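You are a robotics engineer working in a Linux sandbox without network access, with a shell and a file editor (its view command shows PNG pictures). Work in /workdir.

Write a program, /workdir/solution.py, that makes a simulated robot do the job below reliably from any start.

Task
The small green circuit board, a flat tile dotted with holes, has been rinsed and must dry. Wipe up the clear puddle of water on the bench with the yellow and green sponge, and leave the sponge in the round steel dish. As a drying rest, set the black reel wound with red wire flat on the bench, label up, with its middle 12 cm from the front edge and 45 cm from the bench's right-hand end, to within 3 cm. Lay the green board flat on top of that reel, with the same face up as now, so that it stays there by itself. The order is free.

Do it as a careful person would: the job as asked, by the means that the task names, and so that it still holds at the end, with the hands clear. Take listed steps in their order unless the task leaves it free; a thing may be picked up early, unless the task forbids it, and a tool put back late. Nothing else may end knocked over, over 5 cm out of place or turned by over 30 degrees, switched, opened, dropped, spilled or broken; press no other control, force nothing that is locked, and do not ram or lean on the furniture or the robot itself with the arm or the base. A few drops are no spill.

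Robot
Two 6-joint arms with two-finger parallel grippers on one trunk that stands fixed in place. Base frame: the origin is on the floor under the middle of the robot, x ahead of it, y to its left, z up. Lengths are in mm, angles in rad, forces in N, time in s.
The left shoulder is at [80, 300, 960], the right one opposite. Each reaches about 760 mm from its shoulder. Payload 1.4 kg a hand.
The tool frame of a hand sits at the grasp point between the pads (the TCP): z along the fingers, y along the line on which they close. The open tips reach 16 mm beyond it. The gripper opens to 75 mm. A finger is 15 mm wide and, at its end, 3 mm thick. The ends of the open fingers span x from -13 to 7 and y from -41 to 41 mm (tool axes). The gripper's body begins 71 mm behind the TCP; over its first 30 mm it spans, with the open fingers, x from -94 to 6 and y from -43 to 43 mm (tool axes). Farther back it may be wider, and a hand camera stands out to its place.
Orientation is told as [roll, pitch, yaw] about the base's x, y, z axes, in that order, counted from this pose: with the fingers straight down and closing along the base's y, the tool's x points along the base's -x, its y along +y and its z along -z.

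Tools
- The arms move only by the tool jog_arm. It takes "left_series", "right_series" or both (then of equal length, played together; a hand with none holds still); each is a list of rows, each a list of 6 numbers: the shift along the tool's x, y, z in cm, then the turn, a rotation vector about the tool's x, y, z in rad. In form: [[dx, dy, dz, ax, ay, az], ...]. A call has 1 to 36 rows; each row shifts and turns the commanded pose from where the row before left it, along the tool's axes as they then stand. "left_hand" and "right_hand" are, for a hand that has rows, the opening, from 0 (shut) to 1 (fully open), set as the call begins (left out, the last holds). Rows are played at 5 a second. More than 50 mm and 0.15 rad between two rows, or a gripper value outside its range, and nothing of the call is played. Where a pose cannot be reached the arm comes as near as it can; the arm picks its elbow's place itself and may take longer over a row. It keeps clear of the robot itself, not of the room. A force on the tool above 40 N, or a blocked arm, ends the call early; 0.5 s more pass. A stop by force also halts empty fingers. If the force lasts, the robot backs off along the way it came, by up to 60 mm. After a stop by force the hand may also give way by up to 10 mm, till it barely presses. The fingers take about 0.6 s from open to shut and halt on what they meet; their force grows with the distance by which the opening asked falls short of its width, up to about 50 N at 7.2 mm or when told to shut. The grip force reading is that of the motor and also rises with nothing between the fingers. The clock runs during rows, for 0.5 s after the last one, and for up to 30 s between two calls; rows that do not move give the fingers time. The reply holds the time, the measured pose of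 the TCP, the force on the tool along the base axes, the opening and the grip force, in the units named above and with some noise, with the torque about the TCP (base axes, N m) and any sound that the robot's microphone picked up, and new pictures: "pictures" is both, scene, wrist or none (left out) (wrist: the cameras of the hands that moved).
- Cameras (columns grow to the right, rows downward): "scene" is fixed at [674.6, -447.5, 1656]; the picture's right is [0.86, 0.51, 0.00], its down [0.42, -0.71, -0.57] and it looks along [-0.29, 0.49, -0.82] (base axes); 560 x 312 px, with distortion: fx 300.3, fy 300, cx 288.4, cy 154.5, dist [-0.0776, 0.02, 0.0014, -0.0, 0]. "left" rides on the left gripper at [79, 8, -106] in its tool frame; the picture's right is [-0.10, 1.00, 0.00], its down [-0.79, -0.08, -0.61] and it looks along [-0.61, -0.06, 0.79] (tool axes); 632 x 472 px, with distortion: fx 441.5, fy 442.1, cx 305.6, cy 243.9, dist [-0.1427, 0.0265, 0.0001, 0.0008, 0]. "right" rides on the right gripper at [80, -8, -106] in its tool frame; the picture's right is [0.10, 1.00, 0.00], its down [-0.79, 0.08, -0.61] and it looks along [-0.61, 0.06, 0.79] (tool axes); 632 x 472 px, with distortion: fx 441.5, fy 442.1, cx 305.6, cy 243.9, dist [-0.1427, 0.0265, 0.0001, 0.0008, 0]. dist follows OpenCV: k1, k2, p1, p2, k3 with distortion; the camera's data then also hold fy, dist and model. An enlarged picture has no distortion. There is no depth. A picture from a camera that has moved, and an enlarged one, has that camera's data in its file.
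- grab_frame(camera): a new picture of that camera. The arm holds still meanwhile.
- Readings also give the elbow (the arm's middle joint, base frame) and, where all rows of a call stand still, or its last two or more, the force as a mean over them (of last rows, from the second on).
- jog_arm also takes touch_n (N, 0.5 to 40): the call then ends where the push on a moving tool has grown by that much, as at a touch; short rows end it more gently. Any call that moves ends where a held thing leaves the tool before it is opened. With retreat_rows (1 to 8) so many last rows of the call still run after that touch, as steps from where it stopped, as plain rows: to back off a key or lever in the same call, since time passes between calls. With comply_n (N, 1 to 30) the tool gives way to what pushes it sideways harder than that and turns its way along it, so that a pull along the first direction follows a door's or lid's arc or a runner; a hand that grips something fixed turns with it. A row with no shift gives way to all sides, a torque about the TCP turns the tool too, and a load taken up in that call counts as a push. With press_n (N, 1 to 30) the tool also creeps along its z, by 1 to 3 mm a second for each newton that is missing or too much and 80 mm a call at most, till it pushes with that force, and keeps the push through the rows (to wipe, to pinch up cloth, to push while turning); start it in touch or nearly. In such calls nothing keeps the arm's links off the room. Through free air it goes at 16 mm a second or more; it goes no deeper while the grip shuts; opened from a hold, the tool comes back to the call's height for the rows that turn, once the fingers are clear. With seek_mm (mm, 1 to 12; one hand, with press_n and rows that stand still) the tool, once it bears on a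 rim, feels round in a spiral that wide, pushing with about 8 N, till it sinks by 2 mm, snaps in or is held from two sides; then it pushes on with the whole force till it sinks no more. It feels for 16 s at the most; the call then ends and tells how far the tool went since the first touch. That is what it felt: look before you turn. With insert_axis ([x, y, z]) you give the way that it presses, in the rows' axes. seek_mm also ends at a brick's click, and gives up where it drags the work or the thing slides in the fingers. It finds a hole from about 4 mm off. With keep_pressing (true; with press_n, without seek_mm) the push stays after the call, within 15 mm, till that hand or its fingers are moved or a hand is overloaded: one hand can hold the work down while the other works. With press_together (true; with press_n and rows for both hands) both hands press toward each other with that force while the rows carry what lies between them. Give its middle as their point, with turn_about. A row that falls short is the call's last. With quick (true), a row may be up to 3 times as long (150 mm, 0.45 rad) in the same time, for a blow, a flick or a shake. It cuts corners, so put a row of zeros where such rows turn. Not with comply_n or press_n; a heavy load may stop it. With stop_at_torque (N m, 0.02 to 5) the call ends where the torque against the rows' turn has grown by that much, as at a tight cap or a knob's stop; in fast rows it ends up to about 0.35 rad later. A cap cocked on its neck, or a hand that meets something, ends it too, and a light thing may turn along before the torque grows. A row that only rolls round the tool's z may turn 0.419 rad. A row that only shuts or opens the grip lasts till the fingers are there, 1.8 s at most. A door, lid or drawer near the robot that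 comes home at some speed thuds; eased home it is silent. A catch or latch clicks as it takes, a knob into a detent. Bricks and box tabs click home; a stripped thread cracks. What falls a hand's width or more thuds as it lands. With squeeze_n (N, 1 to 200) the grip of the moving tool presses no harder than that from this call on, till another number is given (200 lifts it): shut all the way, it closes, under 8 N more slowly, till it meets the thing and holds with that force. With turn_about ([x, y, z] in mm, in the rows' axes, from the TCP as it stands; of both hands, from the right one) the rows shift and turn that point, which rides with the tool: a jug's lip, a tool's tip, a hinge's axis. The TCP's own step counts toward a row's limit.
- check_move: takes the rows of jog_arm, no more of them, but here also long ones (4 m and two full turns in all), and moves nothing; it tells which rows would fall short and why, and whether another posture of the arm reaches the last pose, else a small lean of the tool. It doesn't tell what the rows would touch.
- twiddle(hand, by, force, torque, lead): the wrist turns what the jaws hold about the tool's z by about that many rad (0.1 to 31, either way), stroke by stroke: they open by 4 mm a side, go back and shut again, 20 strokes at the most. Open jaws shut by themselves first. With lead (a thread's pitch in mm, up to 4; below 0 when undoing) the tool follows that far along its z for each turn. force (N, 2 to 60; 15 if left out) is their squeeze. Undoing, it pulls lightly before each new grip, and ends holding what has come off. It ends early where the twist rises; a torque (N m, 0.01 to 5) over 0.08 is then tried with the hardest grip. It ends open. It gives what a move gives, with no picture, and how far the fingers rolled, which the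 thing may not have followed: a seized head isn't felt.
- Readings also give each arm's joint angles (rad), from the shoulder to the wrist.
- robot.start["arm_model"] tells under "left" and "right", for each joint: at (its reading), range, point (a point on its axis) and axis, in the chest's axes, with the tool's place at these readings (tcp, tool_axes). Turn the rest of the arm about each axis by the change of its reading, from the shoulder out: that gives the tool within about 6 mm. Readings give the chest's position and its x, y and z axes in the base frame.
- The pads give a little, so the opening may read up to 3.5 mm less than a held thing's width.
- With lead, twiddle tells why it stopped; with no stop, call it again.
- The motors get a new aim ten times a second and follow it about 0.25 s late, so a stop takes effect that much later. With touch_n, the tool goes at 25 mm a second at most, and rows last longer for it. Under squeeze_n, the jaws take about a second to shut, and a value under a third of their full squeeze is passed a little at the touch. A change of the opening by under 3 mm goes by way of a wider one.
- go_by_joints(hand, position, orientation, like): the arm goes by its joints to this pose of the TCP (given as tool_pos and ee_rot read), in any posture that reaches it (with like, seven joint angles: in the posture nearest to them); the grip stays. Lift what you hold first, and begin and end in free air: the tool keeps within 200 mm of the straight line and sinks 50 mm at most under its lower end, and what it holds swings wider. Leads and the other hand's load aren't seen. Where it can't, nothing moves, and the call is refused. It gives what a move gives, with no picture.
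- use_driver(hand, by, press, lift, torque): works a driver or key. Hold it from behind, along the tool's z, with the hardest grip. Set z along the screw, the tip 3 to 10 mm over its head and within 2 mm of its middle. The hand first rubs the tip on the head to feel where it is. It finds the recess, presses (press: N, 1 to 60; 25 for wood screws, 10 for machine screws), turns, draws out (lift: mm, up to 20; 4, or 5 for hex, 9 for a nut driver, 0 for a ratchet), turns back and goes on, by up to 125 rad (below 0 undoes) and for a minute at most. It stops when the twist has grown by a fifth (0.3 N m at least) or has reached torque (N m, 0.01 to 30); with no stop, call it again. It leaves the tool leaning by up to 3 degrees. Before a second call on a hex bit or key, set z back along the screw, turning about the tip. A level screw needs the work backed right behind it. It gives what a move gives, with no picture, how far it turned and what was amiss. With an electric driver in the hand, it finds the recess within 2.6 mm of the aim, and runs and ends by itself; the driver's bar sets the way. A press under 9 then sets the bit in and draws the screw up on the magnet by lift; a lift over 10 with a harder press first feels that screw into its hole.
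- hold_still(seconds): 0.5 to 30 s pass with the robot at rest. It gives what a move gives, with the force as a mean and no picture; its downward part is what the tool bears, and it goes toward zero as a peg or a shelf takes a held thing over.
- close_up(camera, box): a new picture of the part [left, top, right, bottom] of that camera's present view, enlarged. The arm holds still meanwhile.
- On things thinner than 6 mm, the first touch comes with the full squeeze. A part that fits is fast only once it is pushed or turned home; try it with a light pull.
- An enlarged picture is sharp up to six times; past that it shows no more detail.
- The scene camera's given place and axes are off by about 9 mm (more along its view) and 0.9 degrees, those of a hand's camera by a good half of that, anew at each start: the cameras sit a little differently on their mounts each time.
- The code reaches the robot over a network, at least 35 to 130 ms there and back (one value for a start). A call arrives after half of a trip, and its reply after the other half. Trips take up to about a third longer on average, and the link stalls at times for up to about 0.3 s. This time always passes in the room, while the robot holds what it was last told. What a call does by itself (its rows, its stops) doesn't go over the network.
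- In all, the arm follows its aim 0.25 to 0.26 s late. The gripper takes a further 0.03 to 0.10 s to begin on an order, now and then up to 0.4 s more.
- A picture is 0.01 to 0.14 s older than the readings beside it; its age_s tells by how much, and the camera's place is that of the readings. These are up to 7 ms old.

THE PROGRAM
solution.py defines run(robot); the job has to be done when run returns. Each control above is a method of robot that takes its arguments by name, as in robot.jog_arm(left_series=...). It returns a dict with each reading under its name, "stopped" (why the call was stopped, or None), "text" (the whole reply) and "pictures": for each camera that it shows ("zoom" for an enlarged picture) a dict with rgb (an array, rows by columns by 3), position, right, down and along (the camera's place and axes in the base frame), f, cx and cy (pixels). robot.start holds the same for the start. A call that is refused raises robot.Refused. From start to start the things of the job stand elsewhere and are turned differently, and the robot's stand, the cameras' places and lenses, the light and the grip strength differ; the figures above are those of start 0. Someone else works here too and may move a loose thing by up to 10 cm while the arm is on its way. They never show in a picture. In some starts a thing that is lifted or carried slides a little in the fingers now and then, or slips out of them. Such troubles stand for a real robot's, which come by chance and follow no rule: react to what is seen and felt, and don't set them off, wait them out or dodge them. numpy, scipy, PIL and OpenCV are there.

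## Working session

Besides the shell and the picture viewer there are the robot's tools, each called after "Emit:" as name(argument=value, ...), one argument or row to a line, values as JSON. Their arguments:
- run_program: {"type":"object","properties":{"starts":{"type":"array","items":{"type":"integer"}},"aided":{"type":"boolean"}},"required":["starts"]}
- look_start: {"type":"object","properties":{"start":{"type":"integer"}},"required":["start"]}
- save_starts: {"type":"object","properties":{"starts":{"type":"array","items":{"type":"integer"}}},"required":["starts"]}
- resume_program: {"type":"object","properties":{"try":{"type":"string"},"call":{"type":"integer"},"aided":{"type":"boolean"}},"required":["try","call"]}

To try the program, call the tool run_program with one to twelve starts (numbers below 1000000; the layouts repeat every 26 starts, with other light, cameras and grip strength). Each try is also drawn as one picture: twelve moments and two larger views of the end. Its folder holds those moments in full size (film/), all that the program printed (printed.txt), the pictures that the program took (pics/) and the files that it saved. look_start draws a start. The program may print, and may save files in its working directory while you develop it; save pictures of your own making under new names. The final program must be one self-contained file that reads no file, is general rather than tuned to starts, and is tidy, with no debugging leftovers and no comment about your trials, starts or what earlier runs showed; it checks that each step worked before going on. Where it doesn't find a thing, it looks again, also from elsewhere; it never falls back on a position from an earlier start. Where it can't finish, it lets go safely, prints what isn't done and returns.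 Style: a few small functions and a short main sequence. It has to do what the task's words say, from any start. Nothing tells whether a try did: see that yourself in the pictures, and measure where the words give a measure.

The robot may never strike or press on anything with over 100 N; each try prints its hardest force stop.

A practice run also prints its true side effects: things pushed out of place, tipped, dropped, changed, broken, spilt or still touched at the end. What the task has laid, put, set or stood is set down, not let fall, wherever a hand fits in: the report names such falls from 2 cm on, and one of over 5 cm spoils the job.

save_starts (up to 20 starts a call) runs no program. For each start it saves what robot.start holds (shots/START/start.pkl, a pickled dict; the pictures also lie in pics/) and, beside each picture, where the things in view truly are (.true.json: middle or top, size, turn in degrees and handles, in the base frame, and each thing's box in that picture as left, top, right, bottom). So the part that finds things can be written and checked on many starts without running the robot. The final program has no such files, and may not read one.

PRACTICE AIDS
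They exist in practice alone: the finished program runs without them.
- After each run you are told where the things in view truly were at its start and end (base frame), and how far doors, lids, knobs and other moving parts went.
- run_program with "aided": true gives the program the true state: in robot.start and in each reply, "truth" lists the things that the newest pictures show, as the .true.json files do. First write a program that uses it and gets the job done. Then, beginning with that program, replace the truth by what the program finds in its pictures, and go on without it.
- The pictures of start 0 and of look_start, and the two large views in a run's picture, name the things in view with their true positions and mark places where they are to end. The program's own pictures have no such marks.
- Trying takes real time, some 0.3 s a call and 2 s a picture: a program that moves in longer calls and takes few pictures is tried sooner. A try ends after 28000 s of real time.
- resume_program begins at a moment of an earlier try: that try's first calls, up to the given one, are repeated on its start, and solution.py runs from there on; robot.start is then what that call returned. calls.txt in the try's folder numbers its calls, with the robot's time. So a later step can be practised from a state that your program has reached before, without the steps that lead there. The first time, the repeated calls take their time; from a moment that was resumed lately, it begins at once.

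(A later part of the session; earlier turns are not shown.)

View /workdir/v/b.png

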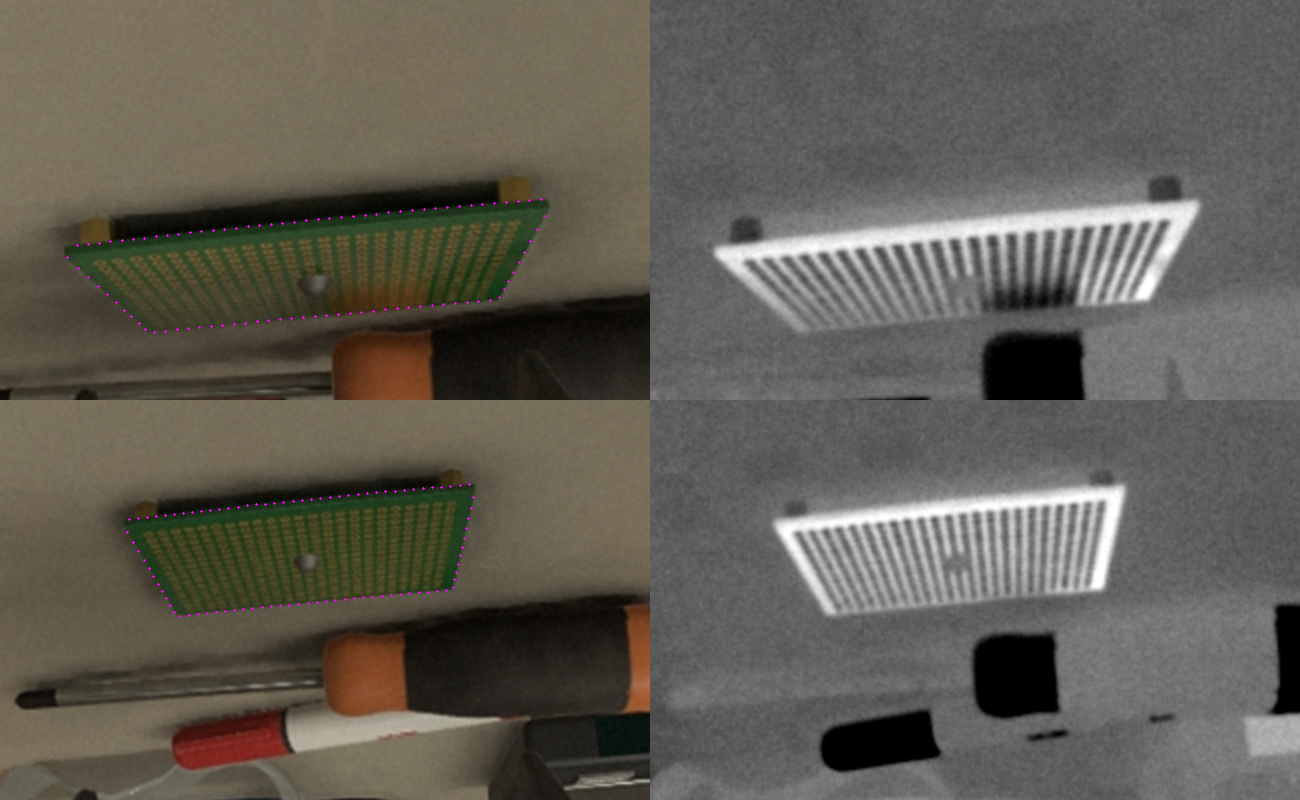

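View /workdir/v/a.png

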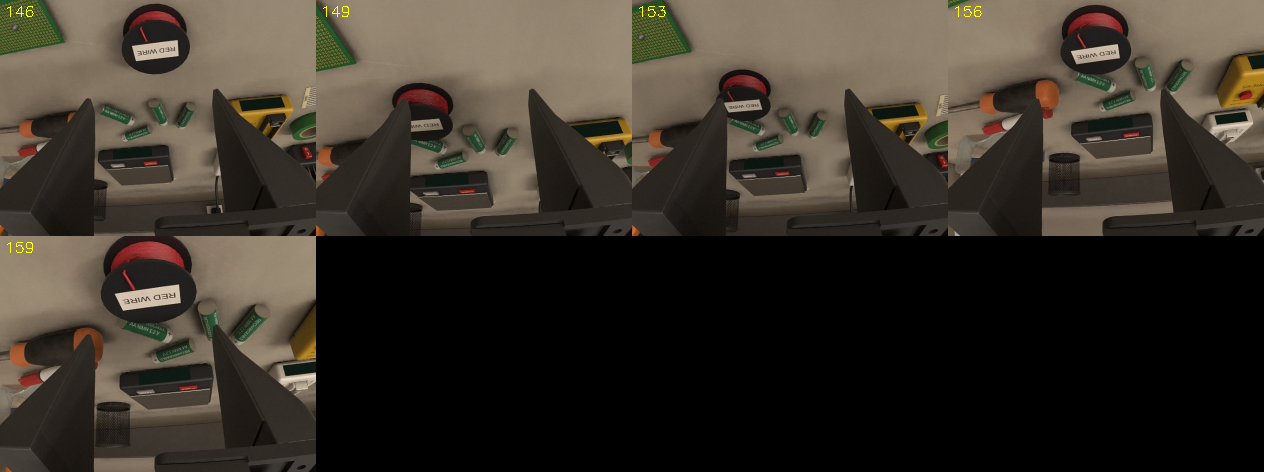

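```bash
cd /workdir && wc -l p1.py p2.py p3.py p4.py && cat p4.py
```

```text
  269 p1.py
  235 p2.py
  306 p3.py
  449 p4.py
 1259 total


# ---------------------------------------------------------------- planning

# The TCP's place behind a thing's middle and over its foot, the squeeze (N) and the least width in the fingers.
Grip = namedtuple("Grip", "back height force least")
GRIP = {"sponge": Grip(8, 25, 8, 25), "reel": Grip(0, 20, 15, 35), "board": Grip(2, 17.5, 15, 55)}
# Balls that hold the hand, in tool axes: x, y, z and radius. The last is the camera.
HAND = np.array([[0, 40, 8, 8], [0, -40, 8, 8], [-8, 46, -22, 14], [-8, -46, -22, 14], [84, 0, -110, 25]])
LEANS = np.array([20, 25, 30, 15, 35, 40, 10, 45, 5, 50]) * DEG
# Leaning more than this, the camera sees a held board too nearly edge on.
STEEP = 36 * DEG


def wrapped(angle):
    """The same direction of a line, within a quarter turn of zero."""
    return (angle + np.pi / 2) % np.pi - np.pi / 2


def grip_pose(name, place, heading, lean):
    return place[:3] + turn(UP * heading) @ [-GRIP[name].back, 0, GRIP[name].height], tool_axes(heading, lean)


def is_clear(balls, things):
    """Whether balls (x, y, z, radius) touch none of the things."""
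    low = balls[:, 2] - balls[:, 3]
    return not any(((gap(name, balls, place) < balls[:, 3]) & (low < place[2] + SIZE[name][2])).any()
                   for name, place in things.items())


def hand_is_clear(pose, things):
    balls = np.c_[HAND[:, :3] @ pose[1].T + pose[0], HAND[:, 3]]
    return is_clear(balls, things) and balls[-1, 2] - balls[-1, 3] > BENCH_Z + 5


def has_room(name, place, things, margin):
    """Whether a thing at this place keeps a margin to the others."""
    corners = placed(OUTLINE[name] * [1, 1, 0], np.r_[place, 0, 0, 0])
    edge = np.linspace(corners, np.roll(corners, 1, 0), 5).reshape(-1, 3)
    return is_clear(np.c_[edge, np.full(len(edge), margin)], things)


def spots_near(cell, place, radii):
    """Places on the front part of the bench round a place, the nearest first."""
    spots = [np.r_[place[:2] + shift[:2], BENCH_Z, place[3]] for r in radii for shift in ring(r, 0, 8 if r else 1)]
    return [spot for spot in spots if 55 < spot[0] - cell.corner[0] < 225 and spot[1] - cell.corner[1] > 80]


def headings(arm, name, place):
    """The headings from which the fingers can take a thing."""
    straight = arm.heading(place)
    if name == "reel":
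        return straight + np.array([0, 25, -25, 50, -50]) * DEG
    return [straight + wrapped(place[3] + (np.pi / 2 if name == "board" else 0) - straight)]


def goal_pose(arm, name, goal, lean):
    """The pose in which the arm holds a thing at the goal; the soft sponge may be tilted to get there."""
    for more in np.array([0, 5, 10] if name == "sponge" else [0]) * DEG:
        pose = grip_pose(name, goal, arm.heading(goal), lean + more)
        if arm.reaches(backed(pose, -5, 30)):
            break
    return pose


def plan_grip(cell, name, place, goals, things):
    """The easiest arm, heading and lean with which a thing can be taken from a place to the goals, or None."""
    arms, steepest = ([cell.right], 41 * DEG) if name == "sponge" else (cell.arms, 46 * DEG)
    best, plan = LEAST_BEND, None
    for arm, lean in itertools.product(arms, LEANS[LEANS < steepest]):
        for heading in headings(arm, name, place):
            pose = grip_pose(name, place, heading, lean)
            if best < AMPLE_BEND and hand_is_clear(pose, things):
                ends = [pose] + [goal_pose(arm, name, goal, lean) for goal in goals]
                bend = arm.bend(backed(pose, 60, 12), *(backed(end, -5, 30) for end in ends))
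                bend = min(bend, 0.7) if name == "board" and lean > STEEP else bend
                if bend > best:
                    best, plan = bend, (arm, heading, lean)
    return plan


def plan_slide(cell, way, things):
    """The easiest arm and the poses with which two fingertips lead the sponge along a way, or None."""
    best, plan = LEAST_BEND, None
    for arm, lean in itertools.product((cell.right, cell.left), LEANS):
        poses = [(stop[:3] + (SIZE["sponge"][2] + 10) * UP, tool_axes(arm.heading(way[3]) + stop[3] - way[3][3], lean))
                 for stop in way[::3]]
        if best < AMPLE_BEND and all(hand_is_clear(pose, things) for pose in poses):
            bend = arm.bend(*(backed(pose, -5, 20) for pose in poses))
            if bend > best:
                best, plan = bend, (arm, poses[0], poses[-1], way[-1])
    return plan


def plan_nudge(cell, goals):
    """An arm, two poses and the new place, to slide and turn the sponge to where it can be taken, or None."""
    place, things = cell.belief["sponge"], cell.things("sponge")
    for spot, share in itertools.product([place] + spots_near(cell, place, (45, 90)), (1, 0.7)):
        angle = share * (cell.right.heading(spot) - headings(cell.right, "sponge", spot)[0])
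        if not plan_grip(cell, "sponge", spot + [0, 0, 0, angle], goals, things):
            continue
        for most in (50 * DEG, 25 * DEG):
            way = np.linspace(place, spot + [0, 0, 0, np.clip(angle, -most, most)], 7)
            plan = all(has_room("sponge", stop, things, 3) for stop in way[1:]) and plan_slide(cell, way, things)
            if plan:
                return plan
    return None


# ---------------------------------------------------------------- handling

def hover(cell, arm, name, pose):
    """Look at a thing from over it; whether it is still about where it was."""
    park(cell.other(arm))
    before = cell.belief[name]
    arm.swing(backed(pose, 60, 12))
    if not cell.spot(cell.look(arm), name):
        locate(cell, name)
        return False
    return np.linalg.norm(cell.belief[name][:2] - before[:2]) < 15


def nudge(cell, name, goals):
    """Slide and turn a thing with two fingertips on its top; only the soft sponge follows them."""
    plan = name == "sponge" and plan_nudge(cell, goals)
    if not plan:
        raise Trouble(f"the {name} lies where no hand can take it")
    arm, first, last, place = plan
    dbg("NUDGE", arm.side, first[0], last[0], place - cell.belief[name], np.degrees(np.arccos(-first[1][2, 2])))
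    before = cell.belief[name]
    if hover(cell, arm, name, backed(first, -10)):
        first, last = (shifted(pose, (cell.belief[name] - before)[:3] * [1, 1, 0]) for pose in (first, last))
        arm.grip(SIZE[name][1] - 24)
        arm.settle(shifted(first, 18 * UP), 3)
        arm.settle(first, 3, tries=2)
        cell.belief.expect(name, place)
        arm.line(last, step=10)
        arm.line(shifted(arm.pose(), 35 * UP))
        arm.grip(OPEN)
        locate(cell, name)


def close_in(cell, arm, name, heading, lean):
    """Lower the open fingers round a thing, after one more look from just over it; whether they got there."""
    def pose(height):
        place = cell.belief[name]
        nearest = heading + wrapped(headings(arm, name, place)[0] - heading)
        return shifted(grip_pose(name, place, heading if name == "reel" else nearest, lean), height * UP)

    over = SIZE[name][2] + 10
    arm.settle(pose(over), 2.5)
    before = cell.belief[name]
    if not cell.confirm(cell.look(arm), name) or np.linalg.norm(cell.belief[name][:2] - before[:2]) > 10:
        dbg("MOVED", name)
        return False
    arm.settle(pose(over), 1.2)
    target = pose(0)
    cell.touch(name, cell.belief[name])
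    arm.settle(target, 1.5)
    dbg("AT", name, (arm.pose()[0] - target[0]) @ turn(UP * heading), arm.read("force"))
    return arm.pose()[0][2] - target[0][2] < (3 if name == "board" else 6)


def take(cell, name, goals):
    """Pick a thing up so that it can be brought to the goals; the arm that holds it and its lean."""
    for _ in range(8):
        plan = plan_grip(cell, name, cell.belief[name], goals, cell.things(name))
        if not plan:
            nudge(cell, name, goals)
            continue
        arm, heading, lean = plan
        dbg("PLAN", name, arm.side, round(heading / DEG), round(lean / DEG))
        pose = grip_pose(name, cell.belief[name], heading, lean)
        if hover(cell, arm, name, pose) and close_in(cell, arm, name, heading, lean):
            arm.grip(0, GRIP[name].force, load=name)
            return arm, lean
    raise Trouble(f"the {name} could not be taken")


def held_place(arm, pose):
    """About where the load is with the tool at this pose."""
    grip, heading = GRIP[arm.load], math.atan2(-pose[1][0, 1], pose[1][1, 1])
    yaw = heading + (np.pi / 2 if arm.load == "board" else 0)
    return np.r_[pose[0] + turn(UP * heading) @ [grip.back, 0, -grip.height], yaw]


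def carry(cell, arm, pose):
    """Take the load to over the pose in short legs, each as low as the things near it allow."""
    things, start = cell.things(arm.load), arm.pose()
    legs = int(distance(start, pose) / 50) + 1

    def stop(leg, lift):
        position, axes = between(start, pose, np.clip(leg / legs, 0, 1))
        return np.r_[position[:2], BENCH_Z + GRIP[arm.load].height + lift], axes

    def is_free(place):
        return ("dish" in things and hand_is_clear(shifted(place, -10 * UP), things)
                and has_room(arm.load, held_place(arm, place), things, 15))

    for leg in range(legs + 1):
        near = np.linspace(leg - 1, leg + 1, 7)
        lift = next((lift for lift in (24, 34, 45) if all(is_free(stop(at, lift)) for at in near)), 57)
        arm.line(stop(leg, lift))
        dbg("   leg", leg, lift, (arm.pose()[0] - stop(leg, lift)[0]).round(1))
        if leg in (0, legs):
            arm.settle(stop(leg, lift), 4, tries=2)
        cell.belief.expect(arm.load, held_place(arm, arm.pose()))


def set_down(cell, arm, pose, slack):
    """Lower the load to the pose and let go, unless it meets something more than `slack` too high."""
    name = arm.load
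    arm.settle(shifted(pose, (slack + 4) * UP), 1.5)
    arm.settle(shifted(pose, -1 * UP), 1.5, tries=3)
    dbg("DOWN", name, (arm.pose()[0] - pose[0]).round(1), arm.read("force"))
    high = arm.pose()[0][2] - pose[0][2]
    if high > 4:
        arm.line(shifted(arm.pose(), 2 * high * UP))  # takes back the push of the last two tries
    if high > slack:
        raise Trouble(f"the {name} does not come down")
    cell.belief.expect(name, held_place(arm, pose))
    arm.grip(OPEN)
    arm.line(backed(arm.pose(), 25, 15), step=8)


def lay_aside(cell, arm):
    """Lay the load on a free part of the bench, well away from the reel's goal; failing that, where it is."""
    lean, things = math.acos(-arm.pose()[1][2, 2]), cell.things(arm.load)
    here = held_place(arm, arm.pose())
    near = here if arm.load == "sponge" else reel_goal(cell) + [30, 100 if arm.load == "board" else 200, 0, 0]
    for spot in spots_near(cell, near, (0, 30, 60, 90, 120, 150)):
        pose = grip_pose(arm.load, spot, arm.heading(spot), lean)
        if (np.linalg.norm((spot - reel_goal(cell))[:2]) > 90 and has_room(arm.load, held_place(arm, pose), things, 25)
                and hand_is_clear(pose, things) and arm.reaches(pose)):
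            carry(cell, arm, pose)
            return set_down(cell, arm, pose, 20)
    return set_down(cell, arm, shifted(arm.pose(), (BENCH_Z - here[2]) * UP), 50)


def recover(cell):
    """After trouble: ease a stretched arm, lay down what is still held and open the hands."""
    for arm in cell.arms:
        with suppress(cell.robot.Refused):
            if arm.joints()[2] < LEAST_BEND + 0.1:
                arm.draw_in()
        with suppress(Trouble, cell.robot.Refused):
            if arm.load and arm.read("gripper_width") >= GRIP[arm.load].least:
                lay_aside(cell, arm)
        if arm.load:
            cell.belief.expect(arm.load, on_bench(held_place(arm, arm.pose())))
        with suppress(Trouble, cell.robot.Refused):
            if arm.load or arm.read("gripper_width") < OPEN - 2:
                arm.grip(OPEN)


# ---------------------------------------------------------------- the job

def reel_goal(cell):
    return cell.corner + [120, 450, 0, 0]


def wipe(cell, arm, lean):
    """Rub the sponge to and fro over the puddle until the other hand's camera shows it dry."""
    water = cell.water
    for _ in range(3):
        middle = (water.min(0) + water.max(0)) / 2
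        pose = goal_pose(arm, "sponge", middle, lean)
        across = pose[1][:, 1]
        for start in (shifted(pose, 25 * across), shifted(pose, -25 * across)):
            carry(cell, arm, start)
            arm.settle(shifted(start, 2 * UP), 3, tries=2)
            strokes = [shifted(pose, (pose[0] - start[0]) * k) for k in (2, -2, 2, -2, 0)]
            arm.line(*strokes, press_n=2, insert_axis=(pose[1].T @ -UP).tolist())
            dbg("WIPED", (arm.pose()[0] - pose[0]).round(1), arm.read("force"), arm.read("gripper_width"))
        carry(cell, arm, goal_pose(arm, "sponge", middle + 180 * unit(cell.dish[:3] - middle), lean))
        view = face(cell, cell.other(arm), middle)
        view.hide(placed(slab(120, 90, 8, 0, 50), np.r_[held_place(arm, arm.pose()), 0, 0, 0]))
        park(cell.other(arm))
        low = np.maximum(middle[:2] - 80, cell.corner[:2] + 10)
        rest = find_water(view, low, middle[:2] + 80, cell.things("sponge"), 60)
        if not rest and not shows_film(view, cell.water):
            cell.water = None
            return
        water = np.vstack(rest) if rest else cell.water
    raise Trouble("the bench is still wet")


def stow(cell, arm, lean):
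    """Lay the sponge in the dish, after a look from over it that the dish is still there."""
    pose = goal_pose(arm, "sponge", cell.dish, lean)
    carry(cell, arm, pose)
    view = cell.look(arm)
    view.hide(placed(slab(104, 76, 8, -3, 36), np.r_[held_place(arm, arm.pose()), 0, 0, 0]))
    score, dish = find_dish(view, cell.dish[:2] - 18, cell.dish[:2] + 18, least=0.25)
    if score < 0.5:
        cell.seen.remove("dish")
        raise Trouble("the dish is not where it was")
    set_down(cell, arm, shifted(pose, (dish - cell.dish)[:3] + 9 * UP), 14)


def clean_up(cell):
    goals = [cell.dish] + ([] if cell.water is None else [cell.water.mean(0)])
    arm, lean = take(cell, "sponge", goals)
    if cell.water is not None:
        wipe(cell, arm, lean)
    stow(cell, arm, lean)


def is_clean(cell):
    if "dish" not in cell.seen:
        locate(cell, "dish")
    view = locate(cell, "sponge")
    if gap("dish", cell.belief["sponge"], cell.dish) > 0:
        return False
    if not cell.spot(view, "dish"):
        locate(cell, "dish")
    offset = (cell.belief["sponge"] - cell.dish)[:3]
    dbg("IN DISH", offset)
    return cell.water is None and np.linalg.norm(offset[:2]) < 22 and offset[2] < 24


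def leans_on_reel(cell):
    board, reel = cell.belief["board"], cell.belief["reel"]
    return is_raised(board) and gap("reel", board, reel) > -3 and gap("board", reel, board) < 31


def draw_reel_away(cell):
    """Slide the reel from under the board that leans on it, so that the board lies flat."""
    board = cell.belief["board"]
    spot = max(spots_near(cell, cell.belief["reel"], [55]), key=lambda spot: gap("board", spot, board), default=None)
    if spot is None:
        raise Trouble("there is no room beside the reel")
    arm = take(cell, "reel", [spot])[0]
    dbg("DRAW", spot - cell.belief["reel"])
    pose = shifted(arm.pose(), (spot - cell.belief["reel"])[:3])
    arm.line(shifted(pose, 5 * UP), step=10)
    cell.belief.expect("board", on_bench(board))
    set_down(cell, arm, pose, 14)


def on_top(reel):
    """The board's place on the reel, with its feet hanging round the flange."""
    return np.r_[reel[:2], BENCH_Z + RAISED["board"], 0]


def is_shut_in(cell):
    """Whether the reel is all that keeps the hands from the board."""
    board, goal = cell.belief["board"], on_top(cell.belief["reel"])
    return (plan_grip(cell, "board", board, [goal], cell.things("board")) is None
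            and plan_grip(cell, "board", board, [], cell.things("board", "reel")) is not None)


def clear_board_away(cell):
    locate(cell, "board")
    if leans_on_reel(cell):
        draw_reel_away(cell)
    else:
        lay_aside(cell, take(cell, "board", [])[0])


def set_reel(cell):
    goal, board = reel_goal(cell), cell.belief["board"]
    if gap("board", cell.belief["reel"], board) < 31 or gap("board", goal, board) < 45:
        return clear_board_away(cell)
    arm, lean = take(cell, "reel", [goal])
    pose = goal_pose(arm, "reel", goal, lean)
    carry(cell, arm, pose)
    set_down(cell, arm, pose, 14)


def is_reel_set(cell):
    locate(cell, "reel")
    dbg("REEL OFF", cell.belief["reel"] - reel_goal(cell))
    return np.linalg.norm((cell.belief["reel"] - reel_goal(cell))[:2]) < (22 if "board" in cell.loose else 16)


def lay_board(cell):
    if leans_on_reel(cell):
        return draw_reel_away(cell)
    if is_shut_in(cell):
        lay_aside(cell, take(cell, "reel", [])[0])
        return clear_board_away(cell)
    arm, lean = take(cell, "board", [on_top(cell.belief["reel"])])
    if lean > STEEP:
        return lay_aside(cell, arm)
    carry(cell, arm, goal_pose(arm, "board", on_top(cell.belief["reel"]), lean))
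    view = cell.look(arm)
    if not cell.confirm(view, "board"):
        raise Trouble("the board does not sit well in the fingers")
    level = turn([*-cell.belief["seen"][4:6], 0])
    if not cell.confirm(view, "reel"):
        raise Trouble("the reel is not where it was")
    position, axes = arm.pose()
    target = on_top(cell.belief["reel"])[:3] + level @ (position - cell.belief["board"][:3])
    set_down(cell, arm, (target, level @ axes), 6)


def is_board_laid(cell):
    """Whether the board lies on the reel's middle; the wire's end on the flange tilts it a little."""
    locate(cell, "board")
    tilt = np.linalg.norm(cell.belief["seen"][4:6])
    offset = (cell.belief["board"] - on_top(cell.belief["reel"]))[:3]
    dbg("ON REEL", offset, tilt / DEG)
    return np.linalg.norm(offset[:2]) < 10 and abs(offset[2]) < 7 and tilt < 8 * DEG


STEPS = {"wiping up and leaving the sponge in the dish": (is_clean, clean_up),
         "setting the reel in its place": (is_reel_set, set_reel),
         "laying the board on the reel": (is_board_laid, lay_board)}


def attempt(cell, action, *arguments):
    """What the action gives, or None after trouble."""
    try:
        return action(cell, *arguments)
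    except (Trouble, cell.robot.Refused) as trouble:
        print("Trouble:", trouble); dbg("TROUBLE", trouble)
        recover(cell)
        return None


def work(cell, tries):
    """Check the steps in turn and do the first that is not done and has tries left; else the steps not done."""
    undone = []
    for step, (is_done, do) in STEPS.items():
        if attempt(cell, is_done):
            continue
        if tries[step]:
            tries[step] -= 1
            attempt(cell, do)
            return None
        undone.append(step)
    return undone


def withdraw(cell):
    for arm in cell.arms:
        park(arm)


def run(robot):
    cell, undone = Cell(robot), list(STEPS)
    if any(attempt(cell, survey, shift) for shift in ((0, 0), (-50, 40), (60, -40))):
        tries, undone = dict.fromkeys(STEPS, 7), None
        while undone is None:
            undone = work(cell, tries)
    attempt(cell, withdraw)
    for step in undone:
        print("Not done:", step)
```

```bash
cd /workdir && cat p3.py; cat mk.sh mkf.py mv.py
```

```text
# ---------------------------------------------------------------- moving

# With its elbow nearly straight an arm sways, and its joints' friction reads as a great force on the tool.
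LEAST_BEND, AMPLE_BEND = 0.55, 0.85


class Trouble(Exception):
    """A step has not worked."""


def between(first, second, share):
    return first[0] + (second[0] - first[0]) * share, first[1] @ turn(turn_vector(first[1].T @ second[1]) * share)


def distance(first, second, lever=230):
    """How far two poses are apart; a turn counts as the way of a lever's end."""
    return max(np.linalg.norm(second[0] - first[0]), lever * np.linalg.norm(turn_vector(first[1].T @ second[1])))


def shifted(pose, shift):
    return pose[0] + shift, pose[1]


def backed(pose, back, up=0.0):
    """The pose drawn back along the fingers and raised."""
    return shifted(pose, up * UP - back * pose[1][:, 2])


class Arm:
    """Moves one arm to true poses, as far as the belief knows them."""

    def __init__(self, cell, side):
        self.cell, self.side, self.chain = cell, side, Chain(cell.robot.start, side)
        self.load = None

    def read(self, name):
        return np.array(self.cell.reply[f"{self.side}_{name}"])

    def joints(self):
        return self.read("joint angles")[self.chain.used]

    def pose(self):
        return self.chain.true_pose(read_pose(self.cell.reply, self.side), self.joints(), self.cell.belief[self.side])

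    def heading(self, point):
        """The direction from the shoulder to a point."""
        x, y = point[:2] - self.chain.points[0, :2]
        return math.atan2(y, x)

    def solve(self, pose, joints=None, margin=0.02):
        joints = self.chain.start if joints is None else joints
        return self.chain.inverse(pose, joints, self.cell.belief[self.side], margin)

    def bend(self, *poses):
        """The least bend of the elbow at these poses, up to what is ample; zero if one is out of reach."""
        solved = (self.solve(pose, margin=0.06) for pose in poses)
        return min(AMPLE_BEND, *(joints[2] * (short < 1) for joints, short in solved))

    def reaches(self, *poses):
        return self.bend(*poses) > LEAST_BEND

    def jog(self, rows, **options):
        reply = self.cell.reply = self.cell.robot.jog_arm(**{self.side + "_series": rows}, **options)
        if "out of reach" in reply["text"]: dbg("REACH", self.side, [l for l in reply["text"].split("\n") if "out of reach" in l])
        if reply["stopped"]:
            raise Trouble(reply["stopped"])
        if self.load and self.read("gripper_width") < GRIP[self.load].least:
            raise Trouble(f"the {self.load} is not in the fingers")

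    def play(self, path, step, **options):
        """Go through these joint readings in rows of `step` mm at most, and more slowly at full stretch."""
        poses = [self.chain.forward(path[0])]
        for first, second in zip(path, path[1:]):
            marks = [self.chain.forward(joints) for joints in np.linspace(first, second, 5)]
            stretch = first[2] / second[2]
            count = int(max(4 * max(map(distance, marks, marks[1:])) / step, 12 * abs(np.log(stretch)))) + 1
            poses += [self.chain.forward(joints) for joints in np.linspace(first, second, count + 1)[1:]]
        rows = [[*a[1].T @ (b[0] - a[0]) / 10, *turn_vector(a[1].T @ b[1])] for a, b in zip(poses, poses[1:])]
        rows = np.vstack([rows, np.zeros(6)]).tolist()
        self.cell.belief.drift(self.side, np.abs(np.diff(path, axis=0)).sum())
        for i in range(0, len(rows), 36):
            self.jog(rows[i:i + 36], **options)

    def swing(self, pose):
        """Go up out of the things' way, then by the joints through free air."""
        here = self.pose()
        if here[0][2] < BENCH_Z + 75:
            self.line(backed(here, 20, 12), backed(here, 20, max(12, BENCH_Z + 75 - here[0][2])))
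        self.play([self.solve(self.pose(), self.joints(), 0)[0], self.solve(pose)[0]], 30)

    def line(self, *poses, step=15, **options):
        """Go in straight lines through the poses."""
        last = self.pose()
        path = [self.solve(last, self.joints(), 0)[0]]
        for pose in poses:
            count = int(distance(last, pose) / (0.9 * step)) + 1
            for share in np.arange(1, count + 1) / count:
                path.append(self.solve(between(last, pose, share), path[-1])[0])
            last = pose
        self.play(path, step, **options)

    def settle(self, pose, within, tries=4):
        """Go to the pose, and take up what the soft joints leave over."""
        for _ in range(tries):
            if distance(self.pose(), pose, 100) > within:
                self.line(pose, step=10)
                dbg("   settle", (self.pose()[0] - pose[0]).round(1), (turn_vector(self.pose()[1] @ pose[1].T) / DEG).round(1), self.read("force"))

    def draw_in(self):
        """Bring a stretched arm back and up by its joints, which no reading of force stops."""
        position, axes = read_pose(self.cell.reply, self.side)
        self.cell.reply = self.cell.robot.go_by_joints(
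            hand=self.side, position=(position + axes[:, 0] * [65, 65, 0] + 50 * UP).tolist(),
            orientation=self.read("ee_rot").tolist(), like=self.read("joint angles").tolist())

    def grip(self, width, force=15, load=None):
        """Open the fingers to a width, or shut them on a load."""
        self.load = load
        self.jog([[0.0] * 6] * 7, squeeze_n=force, **{self.side + "_hand": width / OPEN})
        dbg("grip", width, self.read("gripper_width"), self.read("grip_force"))


# ---------------------------------------------------------------- looking

HOME = {"left": (np.array([270.0, 330, 1000]), tool_axes(0, 0)),
        "right": (np.array([290.0, -300, 1010]), tool_axes(0, 0))}
LOOKOUTS = {"left": [(440, 220), (500, 80), (500, -60)], "right": [(440, -280), (500, -130), (500, 40)]}
CAMERA = np.array([79.0, 0, -106])
NEAR, FAR = np.array([290.0, -420.0]), np.array([720.0, 420.0])
FLAT, LOOSE = (0.5, 0.2 * DEG), (6, 6 * DEG)
RAISED = {"sponge": 12, "board": 24}


def is_raised(place):
    return place[2] > BENCH_Z + 3


def on_bench(place):
    return np.r_[place[:2], BENCH_Z, place[3]]


class Cell:
    """The robot and what it knows of the bench."""

    def __init__(self, robot):
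        self.robot, self.reply, self.belief = robot, robot.start, Belief()
        self.arms = self.left, self.right = Arm(self, "left"), Arm(self, "right")
        self.seen, self.loose = set(), set()
        self.dish = self.corner = self.water = None

    def place(self, name):
        return self.dish if name == "dish" else self.belief[name]

    def things(self, *left_out):
        return {name: self.place(name) for name in sorted(self.seen.difference(left_out))}

    def other(self, arm):
        return self.left if arm is self.right else self.right

    def look(self, arm):
        """A picture from a hand that has come to rest."""
        self.reply = self.robot.hold_still(seconds=0.5)
        picture = self.robot.grab_frame(camera=arm.side)["pictures"][arm.side]
        return View(picture, arm.side, self.reply, self.belief, arm.chain)

    def adopt(self, name, fit):
        if fit:
            self.belief.mean, self.belief.cov = fit
            self.belief.merge(name)
            self.seen.add(name)
        dbg("spot", name, self.belief["seen"].round(2) if fit else None)
        return bool(fit)

    def guesses_near(self, name, least):
        place = self.belief[name]
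        if not is_raised(place) or name not in self.loose:
            yield on_bench(place), FLAT, least
        if name in self.loose:
            yield place, LOOSE, least

    def guesses_far(self, view, name, least):
        yield from ((place, FLAT, least) for place in search(view, name, NEAR, FAR, BENCH_Z))
        if name in self.loose:
            yield from ((place, LOOSE, least) for place in search(view, name, NEAR, FAR, BENCH_Z + RAISED[name]))

    def hide_board(self, view, name):
        """Leave the board out of a picture in which it may cover the reel; whether that was done."""
        if name != "reel" or "board" not in self.loose or not self.spot(view, "board"):
            return False
        view.hide(placed(slab(75, 55, 1, -2, 10), self.belief["seen"]))
        return True

    def confirm(self, view, name):
        """Find a thing again near the place where it is believed to be."""
        least = 22 if self.hide_board(view, name) else 40
        return self.adopt(name, find_thing(view, name, self.guesses_near(name, least)))

    def discover(self, view, name):
        """Find a thing anywhere in a picture that shows it whole."""
        return self.adopt(name, find_thing(view, name, self.guesses_far(view, name, 80)))

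    def spot(self, view, name):
        """Find a thing where it was, or else anywhere in a picture."""
        if name == "dish":
            return self.spot_dish([view])
        least = 22 if self.hide_board(view, name) else 50
        near = self.guesses_near(name, least) if name in self.seen else []
        return self.adopt(name, find_thing(view, name, itertools.chain(near, self.guesses_far(view, name, 68))))

    def spot_dish(self, views):
        score, place = max((find_dish(view, NEAR, FAR) for view in views), key=lambda found: found[0])
        if score > 0.5:
            self.dish, self.seen = place, self.seen | {"dish"}
        return score > 0.5

    def touch(self, name, place):
        """A hand moves a thing to about this place; the sponge and the board may then lie raised and tilted."""
        self.belief.expect(name, place)
        self.loose |= RAISED.keys() & {name}


def park(arm):
    if not arm.load and distance(arm.pose(), HOME[arm.side]) > 40:
        arm.swing(HOME[arm.side])


def face(cell, arm, point, away=300):
    """A picture that shows a point of the bench well, clear of the fingers, from as near as the arm gets."""
    park(cell.other(arm))
    for far, lean in itertools.product(range(away, 900, 50), np.arange(0, 41, 5) * DEG):
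        axes = tool_axes(arm.heading(np.array(point)), lean)
        pose = np.r_[point[:2], BENCH_Z] - axes @ (CAMERA + far * np.array([-0.38, 0, 0.925])), axes
        if pose[0][2] > BENCH_Z + 80 and arm.bend(pose) > 0.7:
            arm.swing(pose)
            break
    return cell.look(arm)


def locate(cell, name):
    """Look for a thing where it was last, and then all over the bench."""
    arms = [arm for arm in (cell.arms[::-1] if name in ("sponge", "dish") else cell.arms) if not arm.load]
    looks = [(arm, cell.place(name), away) for arm in arms for away in (280, 380) if name in cell.seen]
    looks += [(arm, (x + more, y), 350) for more in (0, 120) for arm in arms for x, y in LOOKOUTS[arm.side]]
    for arm, point, away in looks:
        view = face(cell, arm, point, away)
        if cell.spot(view, name):
            return view
    raise Trouble(f"the {name} is not to be seen")


def look_round(cell, arm, shift):
    """Pictures of the arm's half of the bench; they also tell how its camera sits."""
    arm.swing(HOME[arm.side])
    views = [cell.look(arm)] + [face(cell, arm, np.add(point, shift), 350) for point in LOOKOUTS[arm.side]]
    if not fit_mount(views):
        raise Trouble(f"the {arm.side} camera does not show its fingertips")
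    for view in views:
        view.mask_hand()
    return views


def find_corner(cell, views):
    """The bench's front right corner."""
    front = find_bench_side(views, (230, -340), (480, 300), BENCH_Z - 30, 0)
    if front is None:
        raise Trouble("the bench's front edge is not to be seen")
    for y in (-410, -370, -450):
        view = face(cell, cell.right, (front[0] + 60, y), 350)
        end = find_bench_side([view], (front[0] + 15, -560), (front[0] + 180, -280), BENCH_Z - 3, 1)
        if end is not None:
            y = end @ [1, front[0] + 80]
            return np.array([front @ [1, y + 450], y, BENCH_Z, 0])
    raise Trouble("the bench's end is not to be seen")


def find_puddle(cell, views):
    """The points of the puddle: the largest patch of water that a closer look bears out."""
    low, high = cell.corner[:2] + [10, 20], cell.corner[:2] + [280, 900]
    patches = [patch for view in views for patch in find_water(view, low, high, cell.things(), 500)]
    for patch in sorted(patches, key=len, reverse=True)[:3]:
        view = face(cell, cell.left, patch.mean(0))
        near = find_water(view, np.maximum(patch.mean(0)[:2] - 100, low), patch.mean(0)[:2] + 100, cell.things(), 500)
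        if near:
            return near[0]
    raise Trouble("the puddle is not to be seen")


def take_stock(cell, views):
    for view, name in itertools.product(views, ("reel", "board", "sponge")):
        cell.discover(view, name)
    cell.spot_dish(views[4:])


def survey(cell, shift):
    """Learn how the cameras sit and where everything is, from lookouts shifted by so much."""
    cell.belief, cell.seen = Belief(), set()
    views = look_round(cell, cell.left, shift) + look_round(cell, cell.right, shift)
    take_stock(cell, views)
    for name in sorted(SIZE.keys() - cell.seen):
        locate(cell, name)
    cell.corner = find_corner(cell, views)
    cell.water = find_puddle(cell, views)
    dbg("SURVEY", cell.corner, cell.things(), cell.water.mean(0), len(cell.water))
    return True
cd /workdir; cat p1.py p2.py p3.py p4.py rec.py > solution.py; python -c "import solution"
import re
src=''.join(open(f'p{i}.py').read() for i in (1,2,3,4))
out=[]
for l in src.split('\n'):
    if re.match(r'\s*dbg\(',l) or re.match(r'\s*if .*: dbg\(',l): continue
    out.append(re.sub(r'; dbg\(.*\)$','',l))
s='\n'.join(out)
assert 'dbg' not in s
open('final.py','w').write(s)
compile(s,'final.py','exec')
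for i,l in enumerate(out):
    if len(l)>120: print('long',i+1,len(l))
print(len(out),'lines')


# test harness: the robot itself displaces the board, sets the reel, and forgets where the board is
def _harness():
    real_set, state = set_reel, {"done": False}
    def first(cell):
        if state["done"]: return real_set(cell)
        state["done"] = True
        key = (int(round(cell.corner[0] / 50) * 50), int(round((cell.corner[1] + 20) / 50) * 50 - 20))
        d = MOVES[key]; old = cell.belief["board"].copy()
        arm, lean = cell.left, (45 if d[0] > -50 else 25) * DEG
        h = headings(arm, "board", old)[0]
        pose = grip_pose("board", old, h, lean)
        hover(cell, arm, "board", pose); hover(cell, arm, "board", grip_pose("board", cell.belief["board"], h, lean))
        close_in(cell, arm, "board", h, lean); arm.grip(0, 15, load="board")
        pose = grip_pose("board", cell.corner + [220 + d[0], 510 + d[1], 0, 0], h, lean)
        carry(cell, arm, pose); set_down(cell, arm, pose, 20)
        goal = reel_goal(cell); arm, lean = take(cell, "reel", [goal]); pose = goal_pose(arm, "reel", goal, lean)
        carry(cell, arm, pose); set_down(cell, arm, pose, 14)
        cell.belief.expect("board", old); cell.loose.discard("board"); dbg("HARNESS DONE", key, d)
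    STEPS["setting the reel in its place"] = (is_reel_set, first)
_harness()
```

```bash
cd /workdir && cat p1.py
```

```text
"""Wipe up the puddle, leave the sponge in the dish, set the reel in its place and lay the board on it.

Lengths are in mm and angles in rad. A pose is a pair (position, axes) in the base frame.
The arms and cameras are not quite where they are read, so every outline that is fitted in a
picture updates one Gaussian belief about those errors and about the places of the things.
"""
import itertools
import math
from collections import namedtuple
from contextlib import suppress

import cv2
import numpy as np
from scipy.ndimage import gaussian_filter1d, map_coordinates

BENCH_Z = 860.0
UP = np.array([0.0, 0.0, 1.0])
DEG = np.pi / 180
OPEN = 75.0
TIP = np.array([4.5, 39.3, 15.0])


# ---------------------------------------------------------------- geometry

def turn(vector):
    """The rotation matrix of a rotation vector."""
    x, y, z = map(float, vector)
    angle = math.hypot(x, y, z) + 1e-12
    x, y, z, cos, sin = x / angle, y / angle, z / angle, math.cos(angle), math.sin(angle)
    rest = 1 - cos
    return np.array([[cos + x * x * rest, x * y * rest - z * sin, x * z * rest + y * sin],
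                     [x * y * rest + z * sin, cos + y * y * rest, y * z * rest - x * sin],
                     [x * z * rest - y * sin, y * z * rest + x * sin, cos + z * z * rest]])


def unit(vector):
    return vector / np.linalg.norm(vector)


def turn_vector(axes):
    return cv2.Rodrigues(axes)[0].ravel()


def tool_axes(yaw, lean, roll=0.0):
    """Fingers that point down, leaning by `lean` toward the heading `yaw`."""
    return turn(UP * yaw) @ turn([0, -lean, 0]) @ turn([roll, 0, 0]) @ np.diag([-1.0, 1.0, -1.0])


def ring(radius, z, count=36):
    angle = np.linspace(0, 2 * np.pi, count, endpoint=False)
    return np.c_[radius * np.cos(angle), radius * np.sin(angle), np.full(count, z)]


def slab(length, width, corner, low, high):
    """Points round a box with rounded upright edges."""
    points = np.vstack([ring(corner, z, 16) @ turn(UP * np.pi / 16) for z in (low, high)])
    return points + np.sign(points) * [length / 2 - corner, width / 2 - corner, 0]


def placed(points, place):
    """A thing's own points in the base frame; place is x, y, z, yaw, two tilts and a size error."""
    axes = turn([place[4], place[5], 0]) @ turn(UP * place[3])
    return points * (1 + place[6]) @ axes.T + place[:3]


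SIZE = {"sponge": (96, 66, 32), "board": (70, 50, 6.6), "reel": (56, 56, 27), "dish": (150, 150, 42)}
# The part of each thing whose outline is fitted, from the middle of its foot.
OUTLINE = {"sponge": slab(96, 66, 8, 26, 32),
           "board": slab(70, 50, 0.1, 5, 6.6),
           "reel": np.vstack([ring(27.9, z) for z in (0, 27)])}


# ---------------------------------------------------------------- belief

class Belief:
    """Mean and covariance of the cameras' and arms' errors and of the things' places."""

    ARM = np.r_[np.array([0.5, 0.5, 0.5, 3, 3, 3]) * DEG, 6, 6, 6, 5, 5, 7, np.full(3, 0.4 * DEG)]
    UNKNOWN = np.full(4, 1e3)
    SPREAD = {"left": ARM, "right": ARM, "sponge": UNKNOWN, "board": UNKNOWN, "reel": UNKNOWN, "seen": np.ones(7)}

    def __init__(self):
        spread = np.concatenate(list(self.SPREAD.values()))
        ends = np.cumsum([len(part) for part in self.SPREAD.values()])
        self.at = dict(zip(self.SPREAD, np.split(np.arange(len(spread)), ends[:-1])))
        self.mean, self.cov = np.zeros(len(spread)), np.diag(spread ** 2)

    def __getitem__(self, name):
        return self.mean[self.at[name]]

    def restarted(self, name, value, spread):
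        """Mean and covariance with one part known anew and apart from the rest."""
        mean, cov, at = self.mean.copy(), self.cov.copy(), self.at[name]
        cov[at, :] = cov[:, at] = 0
        mean[at], cov[at, at] = value, np.square(spread)
        return mean, cov

    def expect(self, name, place):
        """A thing has been moved, to about this place."""
        self.mean, self.cov = self.restarted(name, place, self.UNKNOWN)

    def drift(self, side, travel):
        """An arm's errors change a little with its posture."""
        at = self.at[side][:9]
        self.cov[at, at] += min(travel, 2) * (self.ARM[:9] * 0.08) ** 2

    def merge(self, name):
        """Take the thing just seen as `name`; if it has not moved, that ties the two views together."""
        old, new = self.at[name], self.at["seen"][:4]
        self.mean[old[3]] += np.round((self.mean[new[3]] - self.mean[old[3]]) / np.pi) * np.pi
        rows = np.zeros((4, len(self.mean)))
        rows[range(4), new], rows[range(4), old] = 1, -1
        rows = rows[:2] if name == "reel" else rows[[0, 1, 3]]
        noise = np.diag(np.square([1.5, 1.5, 0.5 * DEG][:len(rows)]))
        gap, spread = rows @ self.mean, rows @ self.cov @ rows.T + noise
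        if gap @ np.linalg.solve(spread, gap) < 14:
            gain = self.cov @ rows.T @ np.linalg.inv(spread)
            self.mean, self.cov = self.mean - gain @ gap, self.cov - gain @ rows @ self.cov
        self.mean[old] = self.mean[new]
        self.cov[old, :] = self.cov[new, :]
        self.cov[:, old] = self.cov[:, new]


def kalman_step(prior, cov, now, free, misfit, noise):
    """One round of an iterated Kalman update; misfit(mean) hangs on the entries `free` only."""
    error = misfit(now)
    slope = np.zeros((len(error), len(now)))
    for i in free:
        slope[:, i] = (misfit(now + 1e-5 * (np.arange(len(now)) == i)) - error) / 1e-5
    gain = np.linalg.solve(slope @ cov @ slope.T + np.diag(noise ** 2), slope @ cov).T
    cov = cov - gain @ slope @ cov
    return prior - gain @ (error + slope @ (prior - now)), (cov + cov.T) / 2


# ---------------------------------------------------------------- arm model

class Chain:
    """An arm's six joints, as robot.start tells them."""

    def __init__(self, start, side):
        model, chest = start["arm_model"][side], np.array(start["chest position"])
        self.used = [i for i, (low, high) in enumerate(model["range"]) if high > low]
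        self.start, self.range, self.points, self.axes = (
            np.array(model[key])[self.used] for key in ("at", "range", "point", "axis"))
        self.range[2, 0] = 0.25  # keeps the elbow bent
        self.points = self.points + chest
        self.tcp, self.tool = model["tcp"] + chest, turn(turn_vector(np.array(model["tool_axes"]).T))

    def forward(self, joints, with_jacobian=False):
        """The tool's pose at these joint angles."""
        axes, shift, pivots, spins = np.eye(3), np.zeros(3), [], []
        for point, axis, angle in zip(self.points, self.axes, joints - self.start):
            pivots.append(axes @ point + shift)
            spins.append(axes @ axis)
            axes = axes @ turn(axis * angle)
            shift = pivots[-1] - axes @ point
        pose = axes @ self.tcp + shift, axes @ self.tool
        if with_jacobian:
            return *pose, np.hstack([np.cross(spins, pose[0] - pivots), spins]).T
        return pose

    def offset(self, errors):
        """The tool's shift that is not due to the joints' errors."""
        return errors[6:9] + self.tcp - self.forward(self.start + errors[:6])[0]

    def true_pose(self, pose, joints, errors):
        read, true = self.forward(joints), self.forward(joints + errors[:6])
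        return pose[0] + true[0] - read[0] + self.offset(errors), true[1] @ read[1].T @ pose[1]

    def inverse(self, pose, joints, errors, margin=0.02):
        """Joint readings that bring the true tool nearest to the pose, and how far it falls short."""
        target, weight = pose[0] - self.offset(errors), np.repeat([1.0, 100.0], 3)
        for _ in range(25):
            tcp, axes, jacobian = self.forward(joints + errors[:6], True)
            gap = np.r_[target - tcp, turn_vector(pose[1] @ axes.T)] * weight
            if np.linalg.norm(gap) < 0.05:
                break
            jacobian = jacobian * weight[:, None]
            for _ in range(2):
                step = jacobian.T @ np.linalg.solve(jacobian @ jacobian.T + 60 * np.eye(6), gap)
                step *= min(1, 0.4 / (np.abs(step).max() + 1e-9))
                moved = np.clip(joints + step, self.range[:, 0] + margin, self.range[:, 1] - margin)
                jacobian = jacobian * (np.abs(moved - joints) > 1e-9)
            joints = np.clip(joints + step, self.range[:, 0] + margin, self.range[:, 1] - margin)
        return joints, np.linalg.norm(gap)


def read_pose(reply, side):
    roll, pitch, yaw = reply[side + "_ee_rot"]
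    return np.array(reply[side + "_tool_pos"]), tool_axes(yaw, -pitch, roll)


# ---------------------------------------------------------------- pictures

class View:
    """A hand camera's picture that knows, by the belief, where it was truly taken from."""

    def __init__(self, picture, side, reply, belief, chain):
        self.side, self.belief, self.chain = side, belief, chain
        self.rgb = picture["rgb"].astype(np.float32)
        self.size = np.array(self.rgb.shape[1::-1])
        self.focal, self.middle = np.array([picture["f"], picture["fy"]]), np.array([picture["cx"], picture["cy"]])
        self.bend = picture["dist"][:2]
        axes = np.transpose([picture["right"], picture["down"], picture["along"]])
        self.given = np.array(picture["position"]), turn(turn_vector(axes))
        self.read, self.opening = read_pose(reply, side), reply[side + "_gripper_width"]
        self.joints = np.array(reply[side + "_joint angles"])[chain.used]
        self.known = None, None
        self.mask_hand()

    def tool(self, mean=None):
        mean = self.belief.mean if mean is None else mean
        return self.chain.true_pose(self.read, self.joints, mean[self.belief.at[self.side]])

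    def pose(self, mean=None):
        """The camera's true pose; the last six of an arm's errors are those of the camera's mount."""
        errors = (self.belief.mean if mean is None else mean)[self.belief.at[self.side]]
        if not np.array_equal(errors, self.known[0]):
            tcp, tool = self.tool(mean)
            change = tool @ self.read[1].T
            position, axes = tcp + change @ (self.given[0] - self.read[0]), change @ self.given[1]
            self.known = errors, (position + axes @ errors[-6:-3], axes @ turn(errors[-3:]))
        return self.known[1]

    def project(self, points, mean=None):
        position, axes = self.pose(mean)
        local = (np.asarray(points) - position) @ axes
        flat = local[..., :2] / np.maximum(local[..., 2:], 1.0)
        square = np.minimum((flat ** 2).sum(-1, keepdims=True), 1.6)
        return flat * (1 + self.bend[0] * square + self.bend[1] * square ** 2) * self.focal + self.middle

    def scale(self, point):
        """Pixels per mm at a point."""
        return self.focal[0] / np.linalg.norm(point - self.pose()[0])

    def covered_by(self, points):
        mask = np.zeros(self.rgb.shape[:2], np.uint8)
        return cv2.fillConvexPoly(mask, cv2.convexHull(self.project(points).astype(np.int32)), 1) > 0

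    def hide(self, points):
        """Leave out what lies behind these points."""
        self.clear &= ~self.covered_by(points)

    def mask_hand(self):
        self.clear = np.ones(self.rgb.shape[:2], bool)
        tcp, axes = self.tool()
        for part in [(FINGER + [0, self.opening / 2, 0]) * [1, side, 1] for side in (1, -1)] + [PALM]:
            self.hide(part @ axes.T + tcp)

    def sees(self, pixels):
        inside = ((pixels >= 2) & (pixels < self.size - 3)).all(-1)
        at = np.where(inside[..., None], pixels, 0).round().astype(int)
        return inside & self.clear[at[..., 1], at[..., 0]]

    def colours(self, points, blur):
        """The colours at a grid of points, blurred by so many mm, and which of them are seen."""
        pixels = self.project(points).astype(np.float32)
        smooth = cv2.GaussianBlur(self.rgb, (0, 0), max(0.5, blur * self.scale(points.mean((0, 1)))))
        return cv2.remap(smooth, pixels[..., 0], pixels[..., 1], cv2.INTER_LINEAR), self.sees(pixels)

    def from_above(self, low, high, z, step=2.0):
        """The level plane z between two corners: its points, their colours, and which are seen."""
        x, y = np.meshgrid(*(np.arange(a, b, step) for a, b in zip(low, high)), indexing="ij")
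        points = np.dstack([x, y, np.full_like(x, z)])
        return points, *self.colours(points, 0.3 * step)


FINGER = np.array([[6, -1, 18], [6, 4.5, 18], [-14, -1, 16], [-75, -1, -71], [7, 30, -62], [7, 11, -8], [7, -1, -62]])
PALM = np.array([[x, y, -71] for x in (-100, 10) for y in (-70, 70)] + [[10, y, -90] for y in (-70, 70)])
```

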